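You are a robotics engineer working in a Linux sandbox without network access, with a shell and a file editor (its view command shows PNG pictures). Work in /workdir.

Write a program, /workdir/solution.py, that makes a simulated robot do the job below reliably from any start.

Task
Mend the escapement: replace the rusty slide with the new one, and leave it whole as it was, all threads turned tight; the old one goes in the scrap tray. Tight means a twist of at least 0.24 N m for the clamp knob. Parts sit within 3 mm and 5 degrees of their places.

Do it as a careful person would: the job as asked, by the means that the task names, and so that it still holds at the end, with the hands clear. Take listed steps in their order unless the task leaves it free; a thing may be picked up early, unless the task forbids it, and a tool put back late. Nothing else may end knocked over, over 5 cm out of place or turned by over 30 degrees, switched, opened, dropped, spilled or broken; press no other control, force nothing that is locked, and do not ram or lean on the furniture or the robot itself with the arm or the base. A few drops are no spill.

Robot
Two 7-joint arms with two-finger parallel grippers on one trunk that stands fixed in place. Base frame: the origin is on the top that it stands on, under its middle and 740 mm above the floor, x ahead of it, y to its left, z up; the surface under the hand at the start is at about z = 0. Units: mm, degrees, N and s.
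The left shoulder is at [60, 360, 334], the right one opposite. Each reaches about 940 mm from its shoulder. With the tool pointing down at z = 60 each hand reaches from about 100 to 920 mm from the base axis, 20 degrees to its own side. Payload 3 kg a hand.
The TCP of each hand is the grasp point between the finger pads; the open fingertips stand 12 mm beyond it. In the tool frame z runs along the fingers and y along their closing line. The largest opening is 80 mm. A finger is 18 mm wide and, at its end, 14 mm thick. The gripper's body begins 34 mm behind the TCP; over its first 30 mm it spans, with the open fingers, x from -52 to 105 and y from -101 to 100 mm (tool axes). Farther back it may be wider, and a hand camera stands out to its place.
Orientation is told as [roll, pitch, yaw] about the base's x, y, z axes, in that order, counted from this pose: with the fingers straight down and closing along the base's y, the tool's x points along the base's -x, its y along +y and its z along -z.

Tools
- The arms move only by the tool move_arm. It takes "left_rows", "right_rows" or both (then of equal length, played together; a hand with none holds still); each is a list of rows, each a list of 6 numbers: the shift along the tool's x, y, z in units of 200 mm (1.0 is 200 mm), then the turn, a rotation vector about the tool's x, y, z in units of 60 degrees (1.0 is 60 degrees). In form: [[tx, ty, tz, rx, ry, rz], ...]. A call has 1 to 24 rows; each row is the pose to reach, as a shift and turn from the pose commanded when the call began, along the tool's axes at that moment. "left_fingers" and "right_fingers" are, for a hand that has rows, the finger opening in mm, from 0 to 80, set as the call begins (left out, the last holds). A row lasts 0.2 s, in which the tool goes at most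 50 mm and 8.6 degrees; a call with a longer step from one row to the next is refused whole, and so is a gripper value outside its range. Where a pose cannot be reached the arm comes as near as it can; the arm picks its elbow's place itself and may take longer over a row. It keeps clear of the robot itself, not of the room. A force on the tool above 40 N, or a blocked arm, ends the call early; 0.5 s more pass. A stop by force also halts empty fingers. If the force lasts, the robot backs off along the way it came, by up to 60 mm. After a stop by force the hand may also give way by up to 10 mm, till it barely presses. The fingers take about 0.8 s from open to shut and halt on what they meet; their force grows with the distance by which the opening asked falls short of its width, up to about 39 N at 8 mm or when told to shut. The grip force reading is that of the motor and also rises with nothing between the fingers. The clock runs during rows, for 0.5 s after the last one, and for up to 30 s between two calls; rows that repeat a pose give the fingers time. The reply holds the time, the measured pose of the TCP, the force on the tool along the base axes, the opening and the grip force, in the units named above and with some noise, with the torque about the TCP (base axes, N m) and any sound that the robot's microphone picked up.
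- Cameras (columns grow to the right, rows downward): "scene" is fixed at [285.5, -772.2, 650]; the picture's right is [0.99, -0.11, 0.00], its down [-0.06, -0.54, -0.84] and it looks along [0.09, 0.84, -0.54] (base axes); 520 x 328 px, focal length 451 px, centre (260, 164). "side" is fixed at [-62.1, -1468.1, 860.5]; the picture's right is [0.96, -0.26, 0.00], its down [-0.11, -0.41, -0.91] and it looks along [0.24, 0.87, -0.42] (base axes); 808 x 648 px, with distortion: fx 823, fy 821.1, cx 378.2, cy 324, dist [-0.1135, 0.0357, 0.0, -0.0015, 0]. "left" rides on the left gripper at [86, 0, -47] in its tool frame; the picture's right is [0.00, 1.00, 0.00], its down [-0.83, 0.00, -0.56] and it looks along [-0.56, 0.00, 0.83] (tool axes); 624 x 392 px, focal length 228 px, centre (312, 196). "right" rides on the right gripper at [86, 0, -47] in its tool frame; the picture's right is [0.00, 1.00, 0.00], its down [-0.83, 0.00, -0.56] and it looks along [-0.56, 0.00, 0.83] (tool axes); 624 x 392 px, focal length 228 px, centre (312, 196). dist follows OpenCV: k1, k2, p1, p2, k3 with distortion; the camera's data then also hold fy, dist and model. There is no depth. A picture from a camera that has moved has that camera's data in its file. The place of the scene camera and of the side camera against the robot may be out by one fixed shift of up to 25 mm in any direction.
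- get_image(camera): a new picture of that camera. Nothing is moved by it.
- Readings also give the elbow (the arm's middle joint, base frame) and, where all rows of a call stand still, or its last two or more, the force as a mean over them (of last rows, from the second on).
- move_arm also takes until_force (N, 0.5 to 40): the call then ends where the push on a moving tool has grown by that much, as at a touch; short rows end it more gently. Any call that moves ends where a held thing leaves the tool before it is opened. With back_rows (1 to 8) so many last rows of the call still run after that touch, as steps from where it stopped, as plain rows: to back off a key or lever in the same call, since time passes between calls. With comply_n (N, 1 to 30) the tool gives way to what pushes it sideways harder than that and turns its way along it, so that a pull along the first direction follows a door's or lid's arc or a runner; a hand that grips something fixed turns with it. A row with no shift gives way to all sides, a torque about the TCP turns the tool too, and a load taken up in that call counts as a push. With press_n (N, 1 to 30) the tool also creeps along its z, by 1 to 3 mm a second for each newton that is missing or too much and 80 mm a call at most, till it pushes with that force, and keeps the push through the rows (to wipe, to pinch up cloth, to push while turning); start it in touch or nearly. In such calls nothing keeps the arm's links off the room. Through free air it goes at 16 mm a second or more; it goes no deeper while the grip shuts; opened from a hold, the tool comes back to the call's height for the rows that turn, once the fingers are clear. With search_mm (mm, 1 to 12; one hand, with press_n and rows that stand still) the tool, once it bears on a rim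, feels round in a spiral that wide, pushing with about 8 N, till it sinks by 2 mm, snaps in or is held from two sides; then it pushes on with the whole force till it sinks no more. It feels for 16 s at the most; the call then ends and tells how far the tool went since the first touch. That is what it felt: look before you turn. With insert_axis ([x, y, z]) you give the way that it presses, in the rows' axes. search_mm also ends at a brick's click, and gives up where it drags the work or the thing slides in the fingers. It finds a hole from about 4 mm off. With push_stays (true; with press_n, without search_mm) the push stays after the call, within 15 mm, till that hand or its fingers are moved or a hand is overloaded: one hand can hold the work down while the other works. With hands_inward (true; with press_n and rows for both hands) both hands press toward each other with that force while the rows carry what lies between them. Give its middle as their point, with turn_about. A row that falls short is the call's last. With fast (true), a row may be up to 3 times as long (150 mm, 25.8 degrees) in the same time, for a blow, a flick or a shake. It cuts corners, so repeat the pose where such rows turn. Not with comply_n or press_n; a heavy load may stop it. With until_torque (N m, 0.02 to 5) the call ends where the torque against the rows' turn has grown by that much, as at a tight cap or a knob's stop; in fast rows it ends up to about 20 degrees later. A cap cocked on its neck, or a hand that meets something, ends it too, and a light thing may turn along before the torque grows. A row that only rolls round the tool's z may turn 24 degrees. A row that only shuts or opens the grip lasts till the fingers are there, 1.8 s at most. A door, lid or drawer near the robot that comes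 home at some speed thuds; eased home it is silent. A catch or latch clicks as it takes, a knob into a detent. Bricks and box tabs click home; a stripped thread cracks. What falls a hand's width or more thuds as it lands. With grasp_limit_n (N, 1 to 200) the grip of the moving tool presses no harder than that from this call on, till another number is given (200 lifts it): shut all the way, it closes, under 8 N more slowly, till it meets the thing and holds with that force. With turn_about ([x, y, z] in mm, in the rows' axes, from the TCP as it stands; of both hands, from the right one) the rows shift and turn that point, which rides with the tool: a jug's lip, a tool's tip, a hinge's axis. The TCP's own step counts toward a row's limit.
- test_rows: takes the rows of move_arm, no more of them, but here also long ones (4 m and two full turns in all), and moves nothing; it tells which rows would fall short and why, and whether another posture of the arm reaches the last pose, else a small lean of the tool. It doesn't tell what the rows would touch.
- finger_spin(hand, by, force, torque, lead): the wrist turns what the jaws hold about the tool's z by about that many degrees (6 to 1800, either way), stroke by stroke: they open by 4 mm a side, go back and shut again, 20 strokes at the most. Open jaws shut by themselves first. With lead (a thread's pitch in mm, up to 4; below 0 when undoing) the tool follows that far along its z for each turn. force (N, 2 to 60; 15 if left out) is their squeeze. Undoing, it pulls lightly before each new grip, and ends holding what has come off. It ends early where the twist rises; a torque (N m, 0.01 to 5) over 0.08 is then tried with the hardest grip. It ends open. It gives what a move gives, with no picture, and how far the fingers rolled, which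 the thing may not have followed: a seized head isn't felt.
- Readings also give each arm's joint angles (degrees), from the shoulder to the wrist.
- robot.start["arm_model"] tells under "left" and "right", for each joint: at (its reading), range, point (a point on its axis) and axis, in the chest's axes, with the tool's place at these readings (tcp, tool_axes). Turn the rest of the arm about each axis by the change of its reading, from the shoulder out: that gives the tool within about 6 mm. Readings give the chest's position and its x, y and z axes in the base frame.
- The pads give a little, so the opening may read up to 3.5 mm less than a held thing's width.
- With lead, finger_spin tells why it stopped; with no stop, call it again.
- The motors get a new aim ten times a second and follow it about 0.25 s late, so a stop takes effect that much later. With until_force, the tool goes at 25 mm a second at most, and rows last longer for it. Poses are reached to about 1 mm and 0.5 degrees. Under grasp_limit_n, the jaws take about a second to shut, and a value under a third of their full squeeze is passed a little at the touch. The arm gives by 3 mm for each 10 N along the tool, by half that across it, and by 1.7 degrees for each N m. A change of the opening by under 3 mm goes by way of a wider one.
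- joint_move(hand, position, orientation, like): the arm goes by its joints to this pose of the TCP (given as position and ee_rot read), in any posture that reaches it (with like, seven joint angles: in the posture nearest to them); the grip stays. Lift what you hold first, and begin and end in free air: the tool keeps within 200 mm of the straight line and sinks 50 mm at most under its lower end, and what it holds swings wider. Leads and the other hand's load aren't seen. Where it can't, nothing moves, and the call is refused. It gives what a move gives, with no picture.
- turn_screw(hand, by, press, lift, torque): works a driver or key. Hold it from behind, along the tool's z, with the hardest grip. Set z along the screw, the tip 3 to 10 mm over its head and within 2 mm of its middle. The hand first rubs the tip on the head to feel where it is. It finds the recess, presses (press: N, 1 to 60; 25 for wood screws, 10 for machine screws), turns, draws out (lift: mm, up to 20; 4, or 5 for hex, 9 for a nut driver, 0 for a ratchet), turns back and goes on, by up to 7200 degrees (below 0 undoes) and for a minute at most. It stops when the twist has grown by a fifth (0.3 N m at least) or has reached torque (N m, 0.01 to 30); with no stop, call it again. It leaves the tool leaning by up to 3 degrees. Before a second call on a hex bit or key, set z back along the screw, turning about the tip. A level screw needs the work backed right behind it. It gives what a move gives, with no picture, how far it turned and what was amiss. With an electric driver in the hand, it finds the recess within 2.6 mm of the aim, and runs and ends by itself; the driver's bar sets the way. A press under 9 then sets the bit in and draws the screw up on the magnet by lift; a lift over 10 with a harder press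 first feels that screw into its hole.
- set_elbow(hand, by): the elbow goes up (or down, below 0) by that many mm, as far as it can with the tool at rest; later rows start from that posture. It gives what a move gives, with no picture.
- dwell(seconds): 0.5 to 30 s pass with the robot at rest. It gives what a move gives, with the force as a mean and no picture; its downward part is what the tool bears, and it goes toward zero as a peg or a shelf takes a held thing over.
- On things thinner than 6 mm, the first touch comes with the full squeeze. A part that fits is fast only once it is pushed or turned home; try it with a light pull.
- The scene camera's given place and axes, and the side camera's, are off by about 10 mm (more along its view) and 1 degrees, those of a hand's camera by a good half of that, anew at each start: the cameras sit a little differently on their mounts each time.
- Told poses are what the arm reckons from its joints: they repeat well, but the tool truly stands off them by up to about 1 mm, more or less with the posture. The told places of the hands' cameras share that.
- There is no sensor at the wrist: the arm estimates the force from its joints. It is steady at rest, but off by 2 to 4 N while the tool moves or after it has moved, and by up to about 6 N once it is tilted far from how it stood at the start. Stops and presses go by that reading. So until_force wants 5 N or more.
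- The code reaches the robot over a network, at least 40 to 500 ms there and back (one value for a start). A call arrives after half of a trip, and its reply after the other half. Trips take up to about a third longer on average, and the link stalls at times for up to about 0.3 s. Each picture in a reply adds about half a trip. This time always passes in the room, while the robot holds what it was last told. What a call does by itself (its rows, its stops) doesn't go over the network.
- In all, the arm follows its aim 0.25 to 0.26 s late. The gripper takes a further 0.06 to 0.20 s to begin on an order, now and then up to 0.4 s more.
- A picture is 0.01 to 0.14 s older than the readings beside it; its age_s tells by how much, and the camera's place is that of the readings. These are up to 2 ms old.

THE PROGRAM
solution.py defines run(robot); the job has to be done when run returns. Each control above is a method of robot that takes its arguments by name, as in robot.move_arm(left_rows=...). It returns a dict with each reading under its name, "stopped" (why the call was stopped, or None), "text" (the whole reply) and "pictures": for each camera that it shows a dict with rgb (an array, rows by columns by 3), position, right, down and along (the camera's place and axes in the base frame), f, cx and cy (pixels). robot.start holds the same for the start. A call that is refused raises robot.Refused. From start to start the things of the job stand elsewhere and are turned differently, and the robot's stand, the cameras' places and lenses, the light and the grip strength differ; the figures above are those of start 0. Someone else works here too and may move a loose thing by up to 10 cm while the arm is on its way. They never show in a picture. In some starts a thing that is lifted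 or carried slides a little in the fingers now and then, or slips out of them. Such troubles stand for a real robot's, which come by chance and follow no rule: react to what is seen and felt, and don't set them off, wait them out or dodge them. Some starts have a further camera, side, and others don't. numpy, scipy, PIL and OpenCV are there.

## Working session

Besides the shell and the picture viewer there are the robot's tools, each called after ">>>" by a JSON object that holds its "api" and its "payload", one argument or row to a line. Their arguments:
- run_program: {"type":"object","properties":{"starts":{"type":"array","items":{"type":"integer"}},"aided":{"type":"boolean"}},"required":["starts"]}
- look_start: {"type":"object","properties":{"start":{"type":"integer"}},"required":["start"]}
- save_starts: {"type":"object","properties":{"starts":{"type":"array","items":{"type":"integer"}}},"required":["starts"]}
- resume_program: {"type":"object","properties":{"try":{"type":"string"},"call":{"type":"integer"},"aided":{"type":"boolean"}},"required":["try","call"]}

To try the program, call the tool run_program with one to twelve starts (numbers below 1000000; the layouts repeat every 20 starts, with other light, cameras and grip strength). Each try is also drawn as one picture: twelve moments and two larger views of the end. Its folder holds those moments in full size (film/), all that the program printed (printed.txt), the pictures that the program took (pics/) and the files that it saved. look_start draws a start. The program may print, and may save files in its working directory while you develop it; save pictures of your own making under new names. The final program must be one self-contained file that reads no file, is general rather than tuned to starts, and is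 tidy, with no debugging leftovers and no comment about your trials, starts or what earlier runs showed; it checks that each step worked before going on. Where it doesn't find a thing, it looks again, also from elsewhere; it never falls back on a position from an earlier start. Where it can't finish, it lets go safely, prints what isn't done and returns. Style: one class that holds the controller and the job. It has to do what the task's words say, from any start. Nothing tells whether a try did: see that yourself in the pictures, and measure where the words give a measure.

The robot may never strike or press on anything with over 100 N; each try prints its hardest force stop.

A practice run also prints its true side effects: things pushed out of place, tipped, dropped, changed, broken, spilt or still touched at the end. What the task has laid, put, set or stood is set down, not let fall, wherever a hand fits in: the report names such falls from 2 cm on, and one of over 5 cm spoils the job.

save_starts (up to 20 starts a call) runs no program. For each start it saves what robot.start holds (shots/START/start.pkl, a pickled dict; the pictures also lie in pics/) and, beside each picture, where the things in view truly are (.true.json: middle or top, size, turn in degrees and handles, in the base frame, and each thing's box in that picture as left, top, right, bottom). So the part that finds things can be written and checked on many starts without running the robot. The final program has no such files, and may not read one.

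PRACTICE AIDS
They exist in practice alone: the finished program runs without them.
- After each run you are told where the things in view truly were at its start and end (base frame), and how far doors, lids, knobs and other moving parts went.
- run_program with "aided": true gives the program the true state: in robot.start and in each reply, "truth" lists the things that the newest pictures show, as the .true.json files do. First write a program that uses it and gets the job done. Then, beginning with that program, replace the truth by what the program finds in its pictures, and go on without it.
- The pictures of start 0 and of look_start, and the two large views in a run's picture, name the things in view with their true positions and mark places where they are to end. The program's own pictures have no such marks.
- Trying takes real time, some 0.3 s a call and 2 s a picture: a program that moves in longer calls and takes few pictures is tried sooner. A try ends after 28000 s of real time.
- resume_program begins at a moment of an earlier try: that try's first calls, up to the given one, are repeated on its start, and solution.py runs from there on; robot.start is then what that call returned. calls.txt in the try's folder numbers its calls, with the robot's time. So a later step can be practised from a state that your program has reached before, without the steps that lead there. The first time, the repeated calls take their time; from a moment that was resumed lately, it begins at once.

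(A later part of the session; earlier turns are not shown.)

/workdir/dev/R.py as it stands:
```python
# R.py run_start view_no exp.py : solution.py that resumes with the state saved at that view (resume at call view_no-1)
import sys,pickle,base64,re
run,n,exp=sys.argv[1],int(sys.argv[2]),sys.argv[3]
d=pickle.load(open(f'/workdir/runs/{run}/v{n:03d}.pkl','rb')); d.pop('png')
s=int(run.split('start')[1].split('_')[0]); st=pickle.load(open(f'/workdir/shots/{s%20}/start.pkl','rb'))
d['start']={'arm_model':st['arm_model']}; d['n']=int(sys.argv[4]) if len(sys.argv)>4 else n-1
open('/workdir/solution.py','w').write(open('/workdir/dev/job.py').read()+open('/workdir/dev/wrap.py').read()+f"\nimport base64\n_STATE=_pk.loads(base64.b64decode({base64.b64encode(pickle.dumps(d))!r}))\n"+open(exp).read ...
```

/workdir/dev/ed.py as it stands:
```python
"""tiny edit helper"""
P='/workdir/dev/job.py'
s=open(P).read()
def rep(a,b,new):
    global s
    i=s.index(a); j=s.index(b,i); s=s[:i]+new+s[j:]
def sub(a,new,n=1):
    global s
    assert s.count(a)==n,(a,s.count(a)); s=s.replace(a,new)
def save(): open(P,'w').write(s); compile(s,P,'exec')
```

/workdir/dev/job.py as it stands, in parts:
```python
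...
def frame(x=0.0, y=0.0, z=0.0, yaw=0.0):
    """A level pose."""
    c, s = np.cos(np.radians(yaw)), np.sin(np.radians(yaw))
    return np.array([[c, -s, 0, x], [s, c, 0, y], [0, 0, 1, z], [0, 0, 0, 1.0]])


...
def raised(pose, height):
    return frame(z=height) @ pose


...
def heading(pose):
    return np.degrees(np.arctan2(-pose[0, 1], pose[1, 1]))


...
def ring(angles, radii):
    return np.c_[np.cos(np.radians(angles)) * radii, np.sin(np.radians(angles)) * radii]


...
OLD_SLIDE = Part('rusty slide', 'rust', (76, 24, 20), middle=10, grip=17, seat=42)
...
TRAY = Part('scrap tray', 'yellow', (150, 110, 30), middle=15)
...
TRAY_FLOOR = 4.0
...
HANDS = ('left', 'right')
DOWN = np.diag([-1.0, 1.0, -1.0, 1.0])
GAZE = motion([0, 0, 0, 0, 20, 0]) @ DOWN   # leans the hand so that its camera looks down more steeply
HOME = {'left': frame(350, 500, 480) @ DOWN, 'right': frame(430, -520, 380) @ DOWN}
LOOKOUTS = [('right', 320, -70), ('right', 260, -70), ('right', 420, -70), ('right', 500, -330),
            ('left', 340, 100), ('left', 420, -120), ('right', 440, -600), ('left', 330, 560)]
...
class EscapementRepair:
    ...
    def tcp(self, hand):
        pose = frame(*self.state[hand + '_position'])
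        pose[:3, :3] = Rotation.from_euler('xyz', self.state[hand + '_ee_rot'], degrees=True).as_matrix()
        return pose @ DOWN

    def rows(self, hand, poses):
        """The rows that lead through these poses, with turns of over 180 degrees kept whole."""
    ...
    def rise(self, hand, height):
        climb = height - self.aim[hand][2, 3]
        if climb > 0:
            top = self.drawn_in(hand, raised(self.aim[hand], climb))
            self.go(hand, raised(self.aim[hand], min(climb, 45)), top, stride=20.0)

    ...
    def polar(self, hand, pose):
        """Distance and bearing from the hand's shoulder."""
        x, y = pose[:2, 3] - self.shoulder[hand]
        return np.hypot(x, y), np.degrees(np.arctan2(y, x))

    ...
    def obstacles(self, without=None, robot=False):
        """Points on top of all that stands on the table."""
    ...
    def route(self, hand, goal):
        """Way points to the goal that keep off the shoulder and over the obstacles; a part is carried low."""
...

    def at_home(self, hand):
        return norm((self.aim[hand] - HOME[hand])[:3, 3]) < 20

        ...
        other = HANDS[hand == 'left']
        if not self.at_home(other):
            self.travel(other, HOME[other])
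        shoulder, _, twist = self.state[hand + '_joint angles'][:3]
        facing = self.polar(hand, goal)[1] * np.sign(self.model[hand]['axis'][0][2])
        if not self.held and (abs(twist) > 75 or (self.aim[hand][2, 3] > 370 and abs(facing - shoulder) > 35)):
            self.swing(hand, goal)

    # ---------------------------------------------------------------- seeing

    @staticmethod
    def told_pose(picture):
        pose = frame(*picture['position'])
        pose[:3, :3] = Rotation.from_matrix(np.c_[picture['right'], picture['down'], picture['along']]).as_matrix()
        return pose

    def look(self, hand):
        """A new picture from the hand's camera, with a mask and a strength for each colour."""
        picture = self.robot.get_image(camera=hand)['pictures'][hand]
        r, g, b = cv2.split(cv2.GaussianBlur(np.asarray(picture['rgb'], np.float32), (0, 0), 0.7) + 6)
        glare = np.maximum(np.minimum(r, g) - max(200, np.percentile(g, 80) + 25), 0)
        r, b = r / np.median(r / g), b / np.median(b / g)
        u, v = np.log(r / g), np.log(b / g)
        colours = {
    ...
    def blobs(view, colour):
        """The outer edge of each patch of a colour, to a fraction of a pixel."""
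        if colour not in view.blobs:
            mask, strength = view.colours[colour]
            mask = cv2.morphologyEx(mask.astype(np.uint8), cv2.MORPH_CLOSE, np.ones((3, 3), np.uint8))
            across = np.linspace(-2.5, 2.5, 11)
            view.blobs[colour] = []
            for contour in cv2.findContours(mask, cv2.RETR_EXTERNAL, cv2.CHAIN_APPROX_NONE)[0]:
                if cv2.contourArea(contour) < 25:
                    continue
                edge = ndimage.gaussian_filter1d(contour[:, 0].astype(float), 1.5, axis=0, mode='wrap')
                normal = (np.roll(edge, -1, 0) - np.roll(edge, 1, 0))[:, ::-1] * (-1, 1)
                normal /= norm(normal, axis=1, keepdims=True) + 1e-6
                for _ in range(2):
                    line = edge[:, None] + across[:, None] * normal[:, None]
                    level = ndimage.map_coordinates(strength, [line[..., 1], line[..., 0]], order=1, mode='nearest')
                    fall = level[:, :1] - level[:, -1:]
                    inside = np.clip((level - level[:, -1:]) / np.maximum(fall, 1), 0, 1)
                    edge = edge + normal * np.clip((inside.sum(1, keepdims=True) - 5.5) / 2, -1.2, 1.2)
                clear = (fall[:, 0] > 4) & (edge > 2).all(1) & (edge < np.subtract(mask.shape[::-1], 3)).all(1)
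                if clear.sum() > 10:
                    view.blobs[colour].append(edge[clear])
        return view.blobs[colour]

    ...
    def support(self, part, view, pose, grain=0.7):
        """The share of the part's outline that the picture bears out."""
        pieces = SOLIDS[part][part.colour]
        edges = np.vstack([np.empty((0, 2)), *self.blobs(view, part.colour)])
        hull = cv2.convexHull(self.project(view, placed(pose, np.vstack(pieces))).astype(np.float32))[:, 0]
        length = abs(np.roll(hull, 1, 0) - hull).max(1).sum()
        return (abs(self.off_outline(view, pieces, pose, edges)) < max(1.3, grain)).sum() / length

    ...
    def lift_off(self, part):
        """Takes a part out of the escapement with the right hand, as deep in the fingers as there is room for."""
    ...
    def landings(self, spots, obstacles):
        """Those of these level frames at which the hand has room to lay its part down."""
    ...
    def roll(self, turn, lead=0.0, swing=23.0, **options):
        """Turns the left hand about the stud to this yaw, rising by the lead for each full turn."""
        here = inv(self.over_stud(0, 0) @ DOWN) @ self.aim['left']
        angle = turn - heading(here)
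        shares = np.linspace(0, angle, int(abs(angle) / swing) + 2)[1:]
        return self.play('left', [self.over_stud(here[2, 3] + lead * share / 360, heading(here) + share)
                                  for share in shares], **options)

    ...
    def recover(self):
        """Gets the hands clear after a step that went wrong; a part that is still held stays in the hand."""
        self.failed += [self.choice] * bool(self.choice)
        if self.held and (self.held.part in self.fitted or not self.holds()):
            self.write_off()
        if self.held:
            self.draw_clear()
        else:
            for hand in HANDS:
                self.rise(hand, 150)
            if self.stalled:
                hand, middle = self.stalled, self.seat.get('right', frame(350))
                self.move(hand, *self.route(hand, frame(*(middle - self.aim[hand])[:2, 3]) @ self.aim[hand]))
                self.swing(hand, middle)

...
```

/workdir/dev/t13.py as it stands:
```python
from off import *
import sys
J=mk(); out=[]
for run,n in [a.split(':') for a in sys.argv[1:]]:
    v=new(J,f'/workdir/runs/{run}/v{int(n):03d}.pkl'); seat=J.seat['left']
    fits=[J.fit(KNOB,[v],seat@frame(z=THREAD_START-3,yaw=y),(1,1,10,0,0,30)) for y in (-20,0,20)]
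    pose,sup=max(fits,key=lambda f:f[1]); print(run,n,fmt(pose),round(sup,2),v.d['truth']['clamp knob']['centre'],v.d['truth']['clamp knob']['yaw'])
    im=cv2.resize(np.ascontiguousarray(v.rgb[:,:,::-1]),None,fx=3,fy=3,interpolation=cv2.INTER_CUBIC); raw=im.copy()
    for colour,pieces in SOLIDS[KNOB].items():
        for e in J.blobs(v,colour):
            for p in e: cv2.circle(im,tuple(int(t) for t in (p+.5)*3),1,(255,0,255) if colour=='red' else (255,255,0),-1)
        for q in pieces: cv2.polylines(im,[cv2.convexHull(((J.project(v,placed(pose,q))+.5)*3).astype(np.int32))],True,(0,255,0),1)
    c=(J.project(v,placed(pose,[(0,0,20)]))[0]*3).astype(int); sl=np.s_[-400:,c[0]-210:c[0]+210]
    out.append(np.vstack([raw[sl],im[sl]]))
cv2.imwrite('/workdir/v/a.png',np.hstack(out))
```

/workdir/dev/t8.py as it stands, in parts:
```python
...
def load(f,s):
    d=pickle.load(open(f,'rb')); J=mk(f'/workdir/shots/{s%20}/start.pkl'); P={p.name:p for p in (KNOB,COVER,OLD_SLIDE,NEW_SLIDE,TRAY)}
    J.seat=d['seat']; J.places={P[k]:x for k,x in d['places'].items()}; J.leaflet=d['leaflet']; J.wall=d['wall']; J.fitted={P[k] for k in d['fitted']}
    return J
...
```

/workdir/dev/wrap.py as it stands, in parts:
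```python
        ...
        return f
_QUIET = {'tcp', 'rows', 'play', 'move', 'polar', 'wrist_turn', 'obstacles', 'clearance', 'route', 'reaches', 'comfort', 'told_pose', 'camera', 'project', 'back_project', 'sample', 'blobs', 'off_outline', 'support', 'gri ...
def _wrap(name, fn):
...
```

View /workdir/v/a.png

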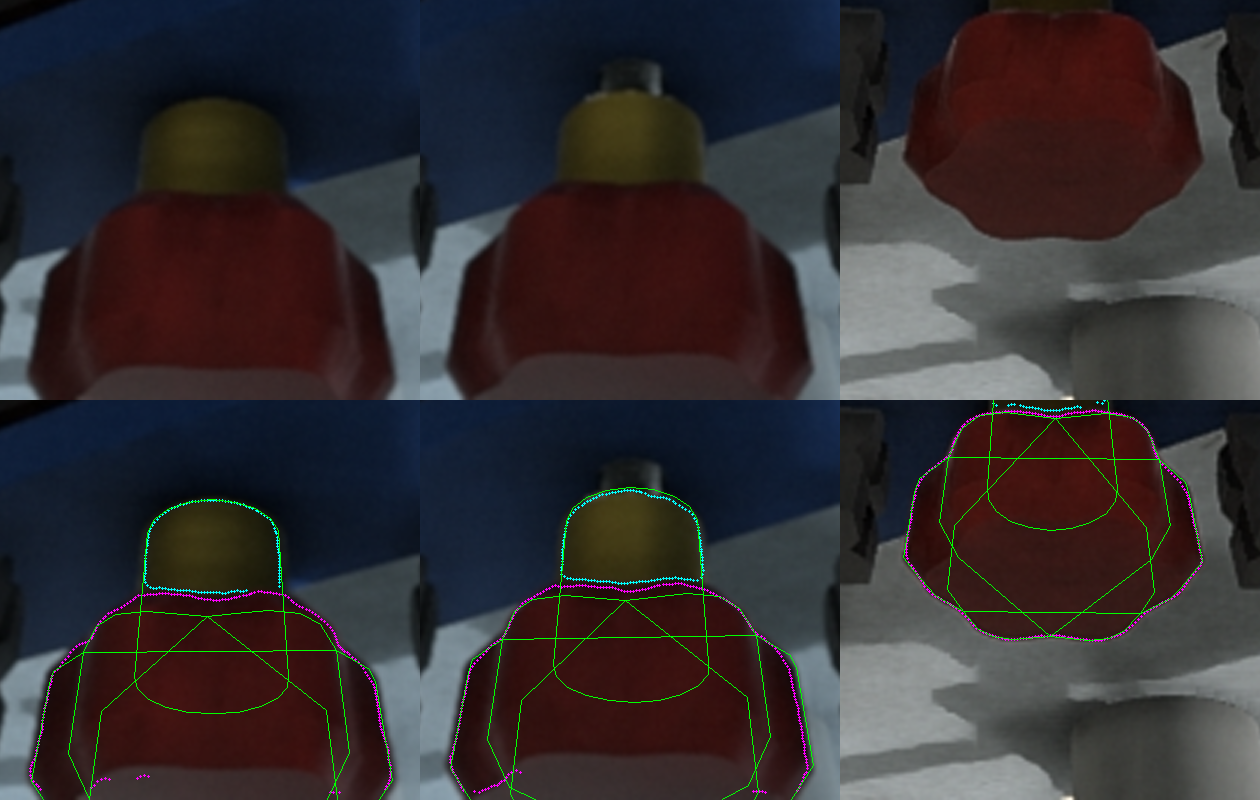

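```bash
cd /workdir; for r in 031_start12 025_start12 020_start10 022_start10 035_start109 035_start110; do f=runs/$r/log.txt; [ -f $f ] || continue; echo == $r; grep -e '< leaflet' $f | sed 's/  */ /g'; n=$(grep -n -m1 '> lift_off rusty' $f | cut -d: -f1); [ -z "$n" ] && continue; head -$n $f | grep ' L [0-9]' | tail -1 | sed 's/.* j /left j /'; tail -n +$n $f | grep -m3 -e 'test right' -e '< best_in_reach' -e '< carry_over' | sed 's/  */ /g' | cut -c1-200;  tail -n +$n $f | grep -A3 -m1 '< best_in_reach' | grep ' R ' | sed 's/  */ /g' | cut -c1-200; done; grep 'test right' runs/035_start110/log.txt | head -40 | sed 's/.*short by/short by/' | cut -c1-150 | sort | uniq -c | sort -rn | head -12; python3 - <<'E'
import glob,pickle,numpy as np
for d in sorted(glob.glob('/workdir/runs/03[15]_start*')):
    fs=sorted(glob.glob(d+'/v*.pkl')); v=pickle.load(open(fs[15],'rb')); M=v['mounts']; o=[]
    for f in (fs[0],fs[15]):
        p=pickle.load(open(f,'rb')); h=p['hand']; C=M[h]@v['errs'][h]; l=-C[:3,3]@C[:3,:3]; o.append('%s f%.0f row%.0f'%(h[0],p['pic']['f'],l[1]/l[2]*p['pic']['f']+p['pic']['cy']))
    print(d[-8:].lstrip('_star'),*o,end=' | ')
E
```

```text
== 031_start12
 36 < leaflet [[411.0, 67.0, 7.0], [530.0, 537.0, 270.0]]
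left j [-2, -45, -16, 135, -11, 89, -13]  
 309 #177 test right right hand would fall short: row 9, 10 (row 9: the arm would meet the other arm; short by 10.0 mm and 2.0 degrees; no clear posture reaches the last pose from here; it does with t
 309 #178 test right every row is in reach
 309 < best_in_reach {merit=35.19 hand=right goal=<207.5 301.9 25.7|0.0 0.0 150.4 v>}
 315 #179 R 19 [208.9, 301.6, 70.9] [-0.2, 0.0, 150.0] F [-1.5, -0.2, -0.4] Tz 0.05 op 23.8 44.2 j [57, 46, 23, 95, -24, 44, -58] 
== 025_start12
 35 < leaflet [[410.0, 67.0, 7.0], [530.0, 537.0, 270.0]]
left j [15, -49, -26, 134, -20, 92, -3]  
 262 #150 test right right hand would fall short: row 9, 10 (row 9: the arm would meet the robot's body; short by 10.0 mm and 2.0 degrees; no clear posture reaches the last pose from here; it does wit
 262 #151 test right every row is in reach
 262 < best_in_reach {merit=35.13 hand=right goal=<207.2 302.7 25.7|0.0 0.0 150.4 v>}
== 020_start10
 32 < leaflet [[357.0, 97.0, 7.0], [603.0, 515.0, 270.0]]
== 022_start10
left j [32, -57, -34, 133, -28, 98, 7]  
 438 #265 test right every row is in reach
 438 < best_in_reach {merit=-37.51 hand=right goal=<370.0 31.2 196.1|0.0 20.0 0.0 v>}
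 443 #268 test right every row is in reach
 443 #266 R 11 {'right_fingers': 80.0} [370.3, 30.6, 196.5] [-0.1, 20.1, 0.1] F [-0.4, 0.5, 1.1] Tz -0.01 op 80.0 0.0 j [44, 10, 4, 126, 16, 60, 37] 
== 035_start109
 32 < leaflet [[501.0, 91.0, 6.0], [564.0, 572.0, 270.0]]
left j [28, -56, -33, 134, -27, 97, 6]  
 257 #148 test right every row is in reach
 257 < best_in_reach {merit=38.46 hand=right goal=<259.8 312.0 25.7|0.0 0.0 30.1 v>}
 263 < carry_over <259.8 312.0 4.0|0.0 0.0 30.1>
 263 #149 R 21 [260.4, 311.7, 70.8] [0.0, -0.1, 30.4] F [-1.3, -0.7, -0.9] Tz 0.11 op 23.8 40.5 j [82, 47, -10, 89, 11, 45, 37] 
== 035_start110
 37 < leaflet [[358.0, 96.0, 7.0], [600.0, 516.0, 270.0]]
left j [-48, -44, 15, 135, 10, 89, -38]  
 276 #153 test right right hand would fall short: row 8, 9, 10 (row 8: the arm would meet the other arm; short by 34.0 mm and 5.0 degrees; another posture of the arm reaches the last pose)
 276 #154 test right right hand would fall short: row 7, 8, 9 (row 7: the arm would meet the other arm; short by 5.0 mm and 1.0 degrees; another posture of the arm reaches the last pose)
 276 #155 test right right hand would fall short: row 8, 9, 10 (row 8: the arm would meet the other arm; short by 37.0 mm and 6.0 degrees; no clear posture reaches the last pose from here; it does wit
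 296 #193 R 21 [479.6, -119.9, 66.4] [0.0, -0.2, 134.8] F [-0.4, -0.5, -0.6] Tz -0.05 op 23.7 40.8 j [34, 20, -4, 140, 4, 21, -108] 
      2 short by 8.0 mm and 1.0 degrees; another posture of the arm reaches the last pose)
      2 short by 5.0 mm and 1.0 degrees; another posture of the arm reaches the last pose)
      1 short by 7.0 mm and 2.0 degrees; another posture of the arm reaches the last pose)
      1 short by 6.0 mm and 1.0 degrees; no clear posture reaches the last pose from here; it does with the tool turned by [4.0, 14.0, 0.0] degrees about the 
      1 short by 5.0 mm and 0.0 degrees; another posture of the arm reaches the last pose)
      1 short by 48.0 mm and 8.0 degrees; no clear posture reaches the last pose from here; it does with the tool turned by [-4.0, 14.0, 0.0] degrees about th
      1 short by 43.0 mm and 7.0 degrees; no clear posture reaches the last pose from here; it does with the tool turned by [-4.0, 14.0, 0.0] degrees about th
      1 short by 39.0 mm and 4.0 degrees; another posture of the arm reaches the last pose)
      1 short by 39.0 mm and 10.0 degrees; no clear posture reaches the last pose from here; it does with the tool turned by [0.0, 15.0, 0.0] degrees about th
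      1 short by 38.0 mm and 7.0 degrees; no clear posture reaches the last pose from here; it does with the tool turned by [8.0, 13.0, 0.0] degrees about the
      1 short by 38.0 mm and 6.0 degrees; no clear posture reaches the last pose from here; it does with the tool turned by [4.0, 14.0, 0.0] degrees about the
      1 short by 38.0 mm and 12.0 degrees; no clear posture reaches the last pose from here; it does with the tool turned by [0.0, 15.0, 0.0] degrees about th
11 r f228 row308 l f228 row324 | 12 r f228 row330 l f228 row304 | 13 r f228 row306 l f228 row310 | 14 r f228 row308 l f228 row320 | 15 r f228 row324 l f228 row311 | 16 r f228 row323 l f228 row296 | 17 r f228 row323 l f228 row311 | 18 r f228 row309 l f228 row303 | 19 r f228 row305 l f228 row312 | 20 r f228 row314 l f228 row317 | 100 r f228 row366 l f228 row307 | 101 r f228 row313 l f228 row313 | 102 r f228 row298 l f228 row336 | 103 r f228 row323 l f228 row302 | 104 r f228 row294 l f228 row330 | 105 r f228 row319 l f228 row315 | 106 r f228 row323 l f228 row314 | 107 r f228 row305 l f228 row350 | 108 r f228 row328 l f228 row295 | 109 r f228 row306 l f228 row312 | 110 r f228 row315 l f228 row330 | 111 r f228 row300 l f228 row312 | 
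```

```bash
cd /workdir/dev; python3 - <<'E'
from ed import *
sub('''        """The share of the part's outline that the picture bears out."""''','''        """The share of the part's outline that the picture bears out; some of it may lie beyond the picture's edge."""''')
sub("""        length = abs(np.roll(hull, 1, 0) - hull).max(1).sum()
""","""        sides = np.roll(hull, 1, 0) - hull
        shown = self.within(view, hull + np.linspace(0, 1, 10)[:, None, None] * sides).mean(0)
        length = max(abs(sides).max(1) @ shown, 0.6 * abs(sides).max(1).sum())
""")
sub("""    @staticmethod
    def blobs(view, colour):
""","""    @staticmethod
    def within(view, pixels):
        return ((pixels > 2) & (pixels < np.subtract(view.grey.shape[::-1], 3))).all(-1)

    def blobs(self, view, colour):
""")
sub("clear = (fall[:, 0] > 4) & (edge > 2).all(1) & (edge < np.subtract(mask.shape[::-1], 3)).all(1)","clear = (fall[:, 0] > 4) & self.within(view, edge)")
save()
E
sed -i "s/_QUIET = {'tcp',/_QUIET = {'ways_out', 'tcp',/" wrap.py
python3 t13.py 035_start107:51 035_start107:158 035_start108:33
cat > re.py <<'E'
def _experiment(J, px):
    J.lift_off(OLD_SLIDE); h = 'right'; tray = J.places[TRAY]
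    spots = [tray @ frame(x, y, TRAY_FLOOR, yaw) for x, y, yaw in np.mgrid[-20:21:20, -6:7:12, 0:360:30].reshape(3, -1).T]
    opts = sorted(J.landings(spots, J.obstacles(robot=True)), key=lambda o: -o.merit)
    def sweep():
        res = []
        for o in opts:
            way = J.route(h, raised(o.goal, o.above))[1:-2] + [o.goal]
            t = px.test_rows(right_rows=J.rows(h, way))['text']
            res.append('%.0f,%.0f,y%.0f:%s' % (*o.goal[:2, 3], heading(o.goal), t.split('short by ')[1].split('.')[0] + t.split('meet the ')[-1][0] if 'fall short' in t else 'OK'))
        print('left j', [round(j) for j in J.state['left_joint angles']], ' '.join(res))
    sweep()
    for pos, like in (([230, 760, 430], [-67, 0, 0, 120, 0, 70, 0]), ([520, 480, 480], [-15, 0, 0, 120, 0, 70, 0])):
        b = float(J.polar('left', frame(*pos))[1])
        try: J.state.update(px.joint_move(hand='left', position=pos, orientation=[0., 0., b], like=like))
        except px.Refused as e: print(e); continue
        sweep()
E
mv re.py reach.py; python3 R.py 035_start110 147 reach.py
```

```text
035_start107 51 <288.5 -118.8 74.3|0.0 0.0 -87.4> 0.55 [290.0, -120.0, 89.0] 89.0
035_start107 158 <289.2 -119.9 79.9|0.0 0.0 -88.4> 0.52 [290.0, -120.0, 94.0] -90.0
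035_start108 33 <340.9 -121.0 72.6|0.0 0.0 -91.3> 0.99 [340.0, -120.0, 87.0] -90.0
```

>>> {"api": "resume_program", "payload": {
  "try": "035_start110",
  "call": 146,
  "aided": true
}}

```text
start 110: the program ran to its end; ended at 296 s after 55 calls; force stops 0; side effects: esc slide old is still touched; picture: runs/036_start110/film.png
truly, at the start (base frame, mm): new slide middle [196.0, -137.0, 10.0], turned 143.0 degrees; cover plate middle [240.0, 30.0, 68.0], turned -90.0 degrees; clamp knob middle [240.0, 30.0, 87.0], turned -90.0 degrees; rusty slide middle [240.0, 30.0, 52.0], turned -90.0 degrees; scrap tray top [210.0, 310.0, 4.0], turned -90.0 degrees; leaflet middle [484.0, 296.0, 133.0], turned -95.0 degrees
truly, at the end (base frame, mm): new slide middle [196.0, -137.0, 10.0], turned 143.0 degrees; cover plate middle [361.0, -180.0, 5.0], turned -90.0 degrees; clamp knob middle [392.0, -59.0, 15.0], turned -60.0 degrees; rusty slide middle [239.0, 30.0, 117.0], turned -90.0 degrees; scrap tray top [210.0, 310.0, 4.0], turned -90.0 degrees; scrap tray middle [210.0, 310.0, 15.0], turned -90.0 degrees; leaflet middle [484.0, 296.0, 133.0], turned -95.0 degrees
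left j [-48, -44, 15, 135, 10, 89, -38] 216,289,y120:30o 216,309,y150:35o 204,309,y150:45o 204,289,y120:11o 204,329,y150:3o 216,289,y150:25o 204,289,y150:10o 216,329,y150:27o 216,289,y-180:23o 216,309,y-180:35o 216,329,y-180:26o 204,329,y-180:39o 204,289,y-180:8o 204,309,y-180:40o 216,309,y30:7r 216,289,y30:24r
left j [-68, -22, 1, 128, 0, 75, -1] 216,289,y120:33o 216,309,y150:28o 204,309,y150:46o 204,289,y120:11o 204,329,y150:8o 216,289,y150:33o 204,289,y150:11o 216,329,y150:32o 216,289,y-180:33o 216,309,y-180:24o 216,329,y-180:32o 204,329,y-180:8o 204,289,y-180:11o 204,309,y-180:41o 216,309,y30:7r 216,289,y30:24r
left j [-14, -15, 0, 114, 0, 82, 0] 216,289,y120:OK 216,309,y150:OK 204,309,y150:12r 204,289,y120:OK 204,329,y150:28r 216,289,y150:OK 204,289,y150:OK 216,329,y150:OK 216,289,y-180:OK 216,309,y-180:OK 216,329,y-180:OK 204,329,y-180:28r 204,289,y-180:OK 204,309,y-180:18r 216,309,y30:7o 216,289,y30:24r
t 290.9 calls 201
```

```bash
cd /workdir; grep -l Refused runs/03*/log.txt runs/02*/log.txt | head; echo swings $(cat runs/03[15]*/log.txt runs/027*/log.txt | grep -c '> swing'); W=200 dev/L 035 105 385 400 | tail -9; echo; grep -B6 'passed its limit' runs/035_start106/log.txt | grep -v -e truth -e ' fit ' | sed 's/  */ /g; s/, /,/g' | cut -c1-210; echo; for s in 103 106; do W=170 dev/L 035 $s 222 232 | grep -e ' R ' -e raised -e '< hold'; echo; done
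```

```text
swings 120
 400 #231 L 4 {'until_force': 20} [386.1,-109.6,137.7] [0,0.1,-118.0] F [0.5,-0.1,0.7] Tz -0.12 op 35.0 44.4 j [164,-83,-92,116,-85,86,-18] 
 400 > set_aside 
 400 > carry_over 341 
 400 > best_in_reach 341 
 400 #232 test left left hand would fall short: row 2,3,4,5,6,7 (row 2: joint 1 at its end (1 is at the shoulder); short by 3.0 mm and 3.0 degrees; another posture of the arm reaches the last pose)
 400 #233 test left left hand would fall short: row 2,3,4,5,6,7 (row 2: joint 1 at its end (1 is at the shoulder); short by 17.0 mm and 10.0 degrees; another posture of the arm reaches the last pose)
 400 #234 test left every row is in reach
 400 < best_in_reach {merit=182.58 hand=left goal=<480.0 -60.0 19.0|0.0 0.0 -179.1 v>}
 400 > travel left <480.0 -60.0 64.0|0.0 0.0 -179.1 v> 

 226 < hold True <-1.2 0.1 -7.3|-0.5 0.2 179.9>
 228 #140 R 2 [449.0,-268.1,29.5] [0.0,0.3,134.7] F [-2.1,-1.1,-3.0] Tz 0.09 op 42.0 32.2 j [22,19,-6,154,13,8,-131] 
 229 #141 R 6 {'until_force': 7} [449.9,-269.9,22.7] [0.0,0.3,134.6] F [-3.2,0.9,-2.5] Tz 0.05 op 35.8 0.0 j [21,20,-5,153,13,6,-131] STOP stopped in row 4 (right hand): the force on the tool passed its limit a

 223 #132 R 16 {f: 56.0} [339.6,-20.9,110.5] [0.2,0.1,90.1] F [1.4,0.7,0.1] Tz 0.08 op 56.0 0.1 j [48,8,2,149,-1,24,-39] 
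 224 #133 R 2 [339.9,-20.7,96.5] [0.2,0.1,90.1] F [0.3,0.2,0.4] Tz -0.03 op 56.0 0.0 j [48,10,2,149,-1,22,-39] 
 227 #134 R 9 {'until_force': 10} [340,-19.9,70.0] [0.2,0.1,90.1] F [0,0.2,0.7] Tz 0.05 op 56.0 0.0 j [51,15,0,148,0,18,-40] 
 229 #136 R 1 {gl: 200,f: 0.0} [340.1,-19.8,70.1] [0.1,0.1,90.1] F [-0.2,0,0.3] Tz -0.08 op 41.9 41.3 j [51,15,0,148,0,18,-40] 
 231 #137 R 10 {'until_force': 20} [340,-20.4,94.7] [0.1,0.1,90.1] F [-1.7,2,-1.2] Tz -0.2 op 7.4 41.4 j [50,10,0,149,0,21,-40] STOP r 9 (right hand): force
 231 !! raised in draw_clear RuntimeError('the cover plate is not between the fingers')
 232 #138 R 1 {gl: 200,f: 56.0} [340,-20.4,94.7] [0.1,0.1,90.2] F [-0.9,2.3,-1.2] Tz -0.19 op 55.8 0.0 j [50,10,0,149,0,21,-40] 

 226 #138 R 19 [450.9,-269.4,52.7] [0,0.3,134.7] F [-3,0.8,-3.6] Tz -0.14 op 42.0 32.4 j [25,14,-9,154,10,11,-129] 
 226 < hold True <-1.2 0.1 -7.3|-0.5 0.2 179.9>
 228 #140 R 2 [449,-268.1,29.5] [0,0.3,134.7] F [-2.1,-1.1,-3.0] Tz 0.09 op 42.0 32.2 j [22,19,-6,154,13,8,-131] 
 229 #141 R 6 {'until_force': 7} [449.9,-269.9,22.7] [0,0.3,134.6] F [-3.2,0.9,-2.5] Tz 0.05 op 35.8 0.0 j [21,20,-5,153,13,6,-131] STOP r 4 (right hand): the force on th
 229 !! raised in put_down RuntimeError('the cover plate is not between the fingers')
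 230 #142 R 1 {gl: 200,f: 56.0} [450,-269.8,22.7] [-0.1,0.3,134.6] F [-3,0.5,-2.3] Tz 0.08 op 56.0 0.1 j [21,20,-5,153,13,6,-131] 
 232 #143 R 9 [449.7,-269.7,150.1] [-0.1,0.3,134.6] F [-0.8,-0.3,-2.1] Tz -0.05 op 56.0 0.1 j [26,-5,-14,156,-3,28,-119] 
```

```bash
cd /workdir/dev; python3 - <<'E'
from ed import *
import ed
sub("HOME = {'left': frame(350, 500, 480) @ DOWN, 'right': frame(430, -520, 380) @ DOWN}\n",
    "REST = {'left': 8.0, 'right': -22.0}        # an idle arm's bearing, at which its shoulder is least in the way\n")
rep("    def at_home(self, hand):","    # ---------------------------------------------------------------- seeing",'''    def stance(self, hand, bearing):
        """The TCP of an arm that stands in an easy posture, high up and facing this way."""
        return np.r_[self.shoulder[hand] + ring([bearing], 440)[0], 450]

    def at_rest(self, hand):
        return norm(self.aim[hand][:3, 3] - self.stance(hand, REST[hand])) < 20

    def swing(self, hand, bearing):
        """Brings a free arm into that posture by its joints."""
        self.rise(hand, 370)
        facing = bearing * np.sign(self.model[hand]['axis'][0][2])
        self.state.update(self.robot.joint_move(
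            hand=hand, position=self.stance(hand, bearing).tolist(), orientation=[0.0, 0.0, float(bearing)],
            like=[float(facing), 0.0, 0.0, 120.0, 0.0, 70.0, 0.0]))
        self.aim[hand] = self.tcp(hand)

    def turn_to(self, hand, goal):
        """Puts the other arm to rest. If this one is free and twisted away from the goal, swings it round."""
        other, bearing = HANDS[hand == 'left'], self.polar(hand, goal)[1]
        if not self.at_rest(other):
            self.swing(other, REST[other])
        shoulder, _, twist = self.state[hand + '_joint angles'][:3]
        facing = bearing * np.sign(self.model[hand]['axis'][0][2])
        if not self.held and (abs(twist) > 75 or (self.aim[hand][2, 3] > 370 and abs(facing - shoulder) > 35)):
            self.swing(hand, bearing)

''')
sub("self.swing(hand, middle)","self.swing(hand, self.polar(hand, middle)[1])")
ed.s=ed.s.replace("at_home","at_rest")
save()
E
sed -i "s/'at_home'/'at_rest', 'stance'/" wrap.py; python3 unused.py; grep -n HOME job.py; ./mk
```

```text
[] 1298
```

>>> {"api": "run_program", "payload": {
  "starts": [110,107,105,130,112,113,114,115,116,117,118,119],
  "aided": true
}}

```text
start 110: the program ran to its end; ended at 618 s after 351 calls; force stops 0; side effects: none; picture: runs/037_start110/film.png
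truly, at the start (base frame, mm): new slide middle [196.0, -137.0, 10.0], turned 143.0 degrees; cover plate middle [240.0, 30.0, 68.0], turned -90.0 degrees; clamp knob middle [240.0, 30.0, 87.0], turned -90.0 degrees; rusty slide middle [240.0, 30.0, 52.0], turned -90.0 degrees; scrap tray top [210.0, 310.0, 4.0], turned -90.0 degrees; leaflet middle [484.0, 296.0, 133.0], turned -95.0 degrees
truly, at the end (base frame, mm): cover plate middle [240.0, 31.0, 68.0], turned -90.0 degrees; clamp knob middle [240.0, 30.0, 87.0], turned 1.0 degrees; rusty slide middle [209.0, 301.0, 14.0], turned 0.0 degrees; scrap tray top [210.0, 310.0, 4.0], turned -90.0 degrees; scrap tray middle [210.0, 310.0, 15.0], turned -90.0 degrees; leaflet middle [484.0, 296.0, 133.0], turned -95.0 degrees
278 the right hand did not arrive (out of reach)
The escapement is mended.
t 618.1 calls 351

start 107: the program ran to its end; ended at 611 s after 393 calls; force stops 0; side effects: none; picture: runs/037_start107/film.png
truly, at the start (base frame, mm): new slide middle [266.0, -273.0, 10.0], turned -148.0 degrees; cover plate middle [290.0, -120.0, 68.0], turned -90.0 degrees; clamp knob middle [290.0, -120.0, 87.0], turned -90.0 degrees; scrap tray top [260.0, 160.0, 4.0], turned -90.0 degrees; leaflet middle [561.0, 135.0, 133.0], turned -102.0 degrees; scrap tray middle [260.0, 160.0, 15.0], turned -90.0 degrees
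truly, at the end (base frame, mm): new slide middle [290.0, -119.0, 52.0], turned -90.0 degrees; cover plate middle [290.0, -119.0, 68.0], turned -90.0 degrees; clamp knob middle [290.0, -120.0, 87.0], turned 1.0 degrees; rusty slide middle [265.0, 161.0, 14.0], turned 31.0 degrees; scrap tray top [260.0, 160.0, 4.0], turned -90.0 degrees; scrap tray middle [260.0, 160.0, 15.0], turned -90.0 degrees; leaflet middle [561.0, 135.0, 133.0], turned -102.0 degrees
244 the right hand did not arrive (stopped in row 11 (right hand): the held thing left the tool; the commanded pose is now the measured one)
341 the left hand did not arrive (stopped in row 2 (left hand): the held thing left the tool; the commanded pose is now the measured one)
The escapement is mended.
t 611.4 calls 393

start 105: the program ran to its end; ended at 524 s after 335 calls; force stops 0; side effects: none; picture: runs/037_start105/film.png
truly, at the start (base frame, mm): new slide middle [299.0, -251.0, 10.0], turned -170.0 degrees; cover plate middle [340.0, -120.0, 68.0], turned -90.0 degrees; clamp knob middle [340.0, -120.0, 87.0], turned -90.0 degrees; rusty slide middle [340.0, -120.0, 52.0], turned -90.0 degrees; scrap tray top [310.0, 160.0, 4.0], turned -90.0 degrees; leaflet middle [575.0, 288.0, 133.0], turned -84.0 degrees; scrap tray middle [310.0, 160.0, 15.0], turned -90.0 degrees
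truly, at the end (base frame, mm): new slide middle [340.0, -120.0, 52.0], turned -90.0 degrees; cover plate middle [340.0, -120.0, 68.0], turned -90.0 degrees; clamp knob middle [340.0, -120.0, 87.0], turned 1.0 degrees; scrap tray top [310.0, 160.0, 4.0], turned -90.0 degrees; scrap tray middle [310.0, 160.0, 15.0], turned -90.0 degrees
The escapement is mended.
t 524.2 calls 335

start 130: the program ran to its end; ended at 1191 s after 561 calls; force stops 0; side effects: none; picture: runs/037_start130/film.png
truly, at the start (base frame, mm): new slide middle [196.0, -137.0, 10.0], turned 143.0 degrees; cover plate middle [240.0, 30.0, 68.0], turned -90.0 degrees; clamp knob middle [240.0, 30.0, 87.0], turned -90.0 degrees; scrap tray top [210.0, 310.0, 4.0], turned -90.0 degrees; leaflet middle [484.0, 296.0, 133.0], turned -95.0 degrees; scrap tray middle [210.0, 310.0, 15.0], turned -90.0 degrees
truly, at the end (base frame, mm): new slide middle [240.0, 30.0, 52.0], turned -90.0 degrees; cover plate middle [241.0, 30.0, 68.0], turned -90.0 degrees; clamp knob middle [240.0, 30.0, 87.0], turned 0.0 degrees; rusty slide middle [210.0, 311.0, 14.0], turned -30.0 degrees; scrap tray top [210.0, 310.0, 4.0], turned -90.0 degrees; scrap tray middle [210.0, 310.0, 15.0], turned -90.0 degrees; leaflet middle [484.0, 296.0, 133.0], turned -95.0 degrees
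288 the right hand did not arrive (stopped in row 14 (right hand): the held thing left the tool; the commanded pose is now the measured one)
340 the rusty slide is not between the fingers
403 the right hand did not arrive (out of reach)
534 the right hand did not arrive (stopped in row 12 (right hand): the held thing left the tool; the commanded pose is now the measured one)
609 the cover plate was hemmed in
713 the right hand did not arrive (stopped in row 12 (right hand): the held thing left the tool; the commanded pose is now the measured one)
771 the right hand did not arrive (stopped in row 8 (right hand): the held thing left the tool; the commanded pose is now the measured one)
839 the left hand did not arrive (stopped in row 7 (left hand): the held thing left the tool; the commanded pose is now the measured one)
892 the left hand did not arrive (stopped in row 8 (left hand): the held thing left the tool; the commanded pose is now the measured one)
The escapement is mended.
t 1190.2 calls 561

start 112: the program ran to its end; ended at 363 s after 228 calls; force stops 0; side effects: none; picture: runs/037_start112/film.png
truly, at the start (base frame, mm): new slide middle [188.0, -239.0, 10.0], turned 158.0 degrees; cover plate middle [240.0, 30.0, 68.0], turned -90.0 degrees; clamp knob middle [240.0, 30.0, 87.0], turned -90.0 degrees; scrap tray top [210.0, 310.0, 4.0], turned -90.0 degrees; leaflet middle [483.0, 292.0, 133.0], turned -81.0 degrees; scrap tray middle [210.0, 310.0, 15.0], turned -90.0 degrees
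truly, at the end (base frame, mm): new slide middle [240.0, -181.0, 10.0], turned 0.0 degrees; cover plate middle [451.0, -29.0, 5.0], turned -90.0 degrees; clamp knob middle [327.0, -150.0, 15.0], turned 119.0 degrees; rusty slide middle [210.0, 310.0, 14.0], turned -30.0 degrees; scrap tray top [210.0, 310.0, 4.0], turned -90.0 degrees
326 the left hand did not arrive (out of reach)
327 the left hand did not arrive (out of reach)
329 the left hand did not arrive (out of reach)
330 the left hand did not arrive (out of reach)
330 the left hand did not arrive (out of reach)
331 the left hand did not arrive (out of reach)
332 the left hand did not arrive (out of reach)
333 the left hand did not arrive (out of reach)
334 the left hand did not arrive (out of reach)
335 the left hand did not arrive (out of reach)
336 the left hand did not arrive (out of reach)
337 the left hand did not arrive (out of reach)
338 the left hand did not arrive (out of reach)
338 the left hand did not arrive (out of reach)
339 the left hand did not arrive (out of reach)
340 the left hand did not arrive (out of reach)
341 the left hand did not arrive (out of reach)
342 the left hand did not arrive (out of reach)
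343 the left hand did not arrive (out of reach)
344 the left hand did not arrive (out of reach)
345 the left hand did not arrive (out of reach)
346 the left hand did not arrive (out of reach)
347 the left hand did not arrive (out of reach)
348 the left hand did not arrive (out of reach)
348 the left hand did not arrive (out of reach)
349 the left hand did not arrive (out of reach)
350 the left hand did not arrive (out of reach)
351 the left hand did not arrive (out of reach)
352 the left hand did not arrive (out of reach)
353 the left hand did not arrive (out of reach)
354 the left hand did not arrive (out of reach)
355 the left hand did not arrive (out of reach)
356 the left hand did not arrive (out of reach)
356 the left hand did not arrive (out of reach)
357 the left hand did not arrive (out of reach)
358 the left hand did not arrive (out of reach)
359 the left hand did not arrive (out of reach)
360 the left hand did not arrive (out of reach)
361 the left hand did not arrive (out of reach)
362 the left hand did not arrive (out of reach)
363 the left hand did not arrive (out of reach)
Not done: fit the new slide, fit the cover plate, fit the clamp knob, tighten the clamp knob.
t 362.7 calls 228

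start 113: the program ran to its end; ended at 577 s after 350 calls; force stops 0; side effects: none; picture: runs/037_start113/film.png
truly, at the start (base frame, mm): new slide middle [184.0, -173.0, 10.0], turned 70.0 degrees; cover plate middle [340.0, -20.0, 68.0], turned -90.0 degrees; clamp knob middle [340.0, -20.0, 87.0], turned -90.0 degrees; scrap tray top [310.0, 260.0, 4.0], turned -90.0 degrees; leaflet middle [536.0, 327.0, 133.0], turned -73.0 degrees; scrap tray middle [310.0, 260.0, 15.0], turned -90.0 degrees
truly, at the end (base frame, mm): new slide middle [340.0, -20.0, 52.0], turned -90.0 degrees; cover plate middle [340.0, -21.0, 68.0], turned -90.0 degrees; clamp knob middle [340.0, -20.0, 87.0], turned 1.0 degrees; rusty slide middle [310.0, 260.0, 14.0], turned -30.0 degrees; scrap tray top [310.0, 260.0, 4.0], turned -90.0 degrees; scrap tray middle [310.0, 260.0, 15.0], turned -90.0 degrees; leaflet middle [536.0, 327.0, 133.0], turned -73.0 degrees
296 the new slide has moved
The escapement is mended.
t 577.1 calls 350

start 114: the program ran to its end; ended at 561 s after 357 calls; force stops 2, the hardest at 40 N; side effects: none; picture: runs/037_start114/film.png
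truly, at the start (base frame, mm): new slide middle [226.0, -318.0, 10.0], turned -179.0 degrees; cover plate middle [240.0, -120.0, 68.0], turned -90.0 degrees; clamp knob middle [240.0, -120.0, 87.0], turned -90.0 degrees; rusty slide middle [240.0, -120.0, 52.0], turned -90.0 degrees; scrap tray top [210.0, 160.0, 4.0], turned -90.0 degrees; leaflet middle [509.0, 152.0, 133.0], turned -104.0 degrees; scrap tray middle [210.0, 160.0, 15.0], turned -90.0 degrees
truly, at the end (base frame, mm): new slide middle [240.0, -120.0, 52.0], turned -90.0 degrees; cover plate middle [240.0, -119.0, 68.0], turned -90.0 degrees; clamp knob middle [240.0, -120.0, 87.0], turned -138.0 degrees; rusty slide middle [209.0, 161.0, 14.0], turned -30.0 degrees; scrap tray top [210.0, 160.0, 4.0], turned -90.0 degrees; scrap tray middle [210.0, 160.0, 15.0], turned -90.0 degrees; leaflet middle [509.0, 152.0, 133.0], turned -104.0 degrees
380 the clamp knob has moved
387 the clamp knob has moved
The escapement is mended.
t 560.9 calls 357

start 115: the program ran to its end; ended at 576 s after 344 calls; force stops 0; side effects: none; picture: runs/037_start115/film.png
truly, at the start (base frame, mm): new slide middle [180.0, -165.0, 10.0], turned 155.0 degrees; cover plate middle [290.0, -70.0, 68.0], turned -90.0 degrees; clamp knob middle [290.0, -70.0, 87.0], turned -90.0 degrees; scrap tray top [260.0, 210.0, 4.0], turned -90.0 degrees; leaflet middle [573.0, 124.0, 133.0], turned -84.0 degrees; scrap tray middle [260.0, 210.0, 15.0], turned -90.0 degrees
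truly, at the end (base frame, mm): new slide middle [290.0, -69.0, 52.0], turned -90.0 degrees; cover plate middle [290.0, -70.0, 68.0], turned -90.0 degrees; clamp knob middle [290.0, -70.0, 87.0], turned 5.0 degrees; leaflet middle [573.0, 124.0, 133.0], turned -84.0 degrees; scrap tray middle [260.0, 210.0, 15.0], turned -90.0 degrees
253 the rusty slide is not between the fingers
The escapement is mended.
t 576.1 calls 344

start 116: the program ran to its end; ended at 467 s after 314 calls; force stops 0; side effects: none; picture: runs/037_start116/film.png
truly, at the start (base frame, mm): new slide middle [417.0, -81.0, 10.0], turned -63.0 degrees; cover plate middle [290.0, -120.0, 68.0], turned -90.0 degrees; clamp knob middle [290.0, -120.0, 87.0], turned -90.0 degrees; rusty slide middle [290.0, -120.0, 52.0], turned -90.0 degrees; scrap tray top [260.0, 160.0, 4.0], turned -90.0 degrees; leaflet middle [483.0, 236.0, 133.0], turned -92.0 degrees; scrap tray middle [260.0, 160.0, 15.0], turned -90.0 degrees
truly, at the end (base frame, mm): new slide middle [290.0, -119.0, 52.0], turned -90.0 degrees; cover plate middle [290.0, -120.0, 68.0], turned -90.0 degrees; clamp knob middle [290.0, -120.0, 87.0], turned -3.0 degrees; rusty slide middle [261.0, 159.0, 14.0], turned -30.0 degrees; scrap tray top [260.0, 160.0, 4.0], turned -90.0 degrees; scrap tray middle [260.0, 160.0, 15.0], turned -90.0 degrees
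The escapement is mended.
t 466.8 calls 314

start 117: the program ran to its end; ended at 573 s after 318 calls; force stops 0; side effects: none; picture: runs/037_start117/film.png
truly, at the start (base frame, mm): new slide middle [355.0, -215.0, 10.0], turned -85.0 degrees; cover plate middle [240.0, -70.0, 68.0], turned -90.0 degrees; clamp knob middle [240.0, -70.0, 87.0], turned -90.0 degrees; scrap tray top [210.0, 210.0, 4.0], turned -90.0 degrees; leaflet middle [482.0, 126.0, 133.0], turned -82.0 degrees
truly, at the end (base frame, mm): new slide middle [240.0, -70.0, 52.0], turned -90.0 degrees; cover plate middle [240.0, -70.0, 68.0], turned -90.0 degrees; clamp knob middle [240.0, -70.0, 87.0], turned 3.0 degrees; scrap tray top [210.0, 210.0, 4.0], turned -90.0 degrees; leaflet middle [482.0, 126.0, 133.0], turned -82.0 degrees; scrap tray middle [210.0, 210.0, 15.0], turned -90.0 degrees
The escapement is mended.
t 572.8 calls 318

start 118: the program ran to its end; ended at 513 s after 332 calls; force stops 0; side effects: none; picture: runs/037_start118/film.png
truly, at the start (base frame, mm): new slide middle [533.0, -27.0, 10.0], turned -96.0 degrees; cover plate middle [340.0, -20.0, 68.0], turned -90.0 degrees; clamp knob middle [340.0, -20.0, 87.0], turned -90.0 degrees; scrap tray top [310.0, 260.0, 4.0], turned -90.0 degrees; leaflet middle [541.0, 253.0, 133.0], turned -86.0 degrees; scrap tray middle [310.0, 260.0, 15.0], turned -90.0 degrees
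truly, at the end (base frame, mm): new slide middle [340.0, -19.0, 52.0], turned -90.0 degrees; cover plate middle [340.0, -20.0, 68.0], turned -90.0 degrees; clamp knob middle [340.0, -20.0, 87.0], turned 0.0 degrees; rusty slide middle [311.0, 261.0, 14.0], turned -30.0 degrees; scrap tray top [310.0, 260.0, 4.0], turned -90.0 degrees; leaflet middle [541.0, 253.0, 133.0], turned -86.0 degrees; scrap tray middle [310.0, 260.0, 15.0], turned -90.0 degrees
The escapement is mended.
t 513.3 calls 332

start 119: the program ran to its end; ended at 574 s after 343 calls; force stops 1, the hardest at 40 N; side effects: none; picture: runs/037_start119/film.png
truly, at the start (base frame, mm): new slide middle [136.0, -97.0, 10.0], turned 22.0 degrees; cover plate middle [290.0, -20.0, 68.0], turned -90.0 degrees; clamp knob middle [290.0, -20.0, 87.0], turned -90.0 degrees; rusty slide middle [290.0, -20.0, 52.0], turned -90.0 degrees; scrap tray top [260.0, 260.0, 4.0], turned -90.0 degrees; leaflet middle [507.0, 389.0, 133.0], turned -86.0 degrees; scrap tray middle [260.0, 260.0, 15.0], turned -90.0 degrees
truly, at the end (base frame, mm): new slide middle [290.0, -20.0, 52.0], turned -90.0 degrees; cover plate middle [290.0, -21.0, 68.0], turned -90.0 degrees; clamp knob middle [290.0, -20.0, 87.0], turned 63.0 degrees; rusty slide middle [261.0, 260.0, 14.0], turned -150.0 degrees; scrap tray top [260.0, 260.0, 4.0], turned -90.0 degrees; scrap tray middle [260.0, 260.0, 15.0], turned -90.0 degrees
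200 the clamp knob is caught
The escapement is mended.
t 574.0 calls 343
```

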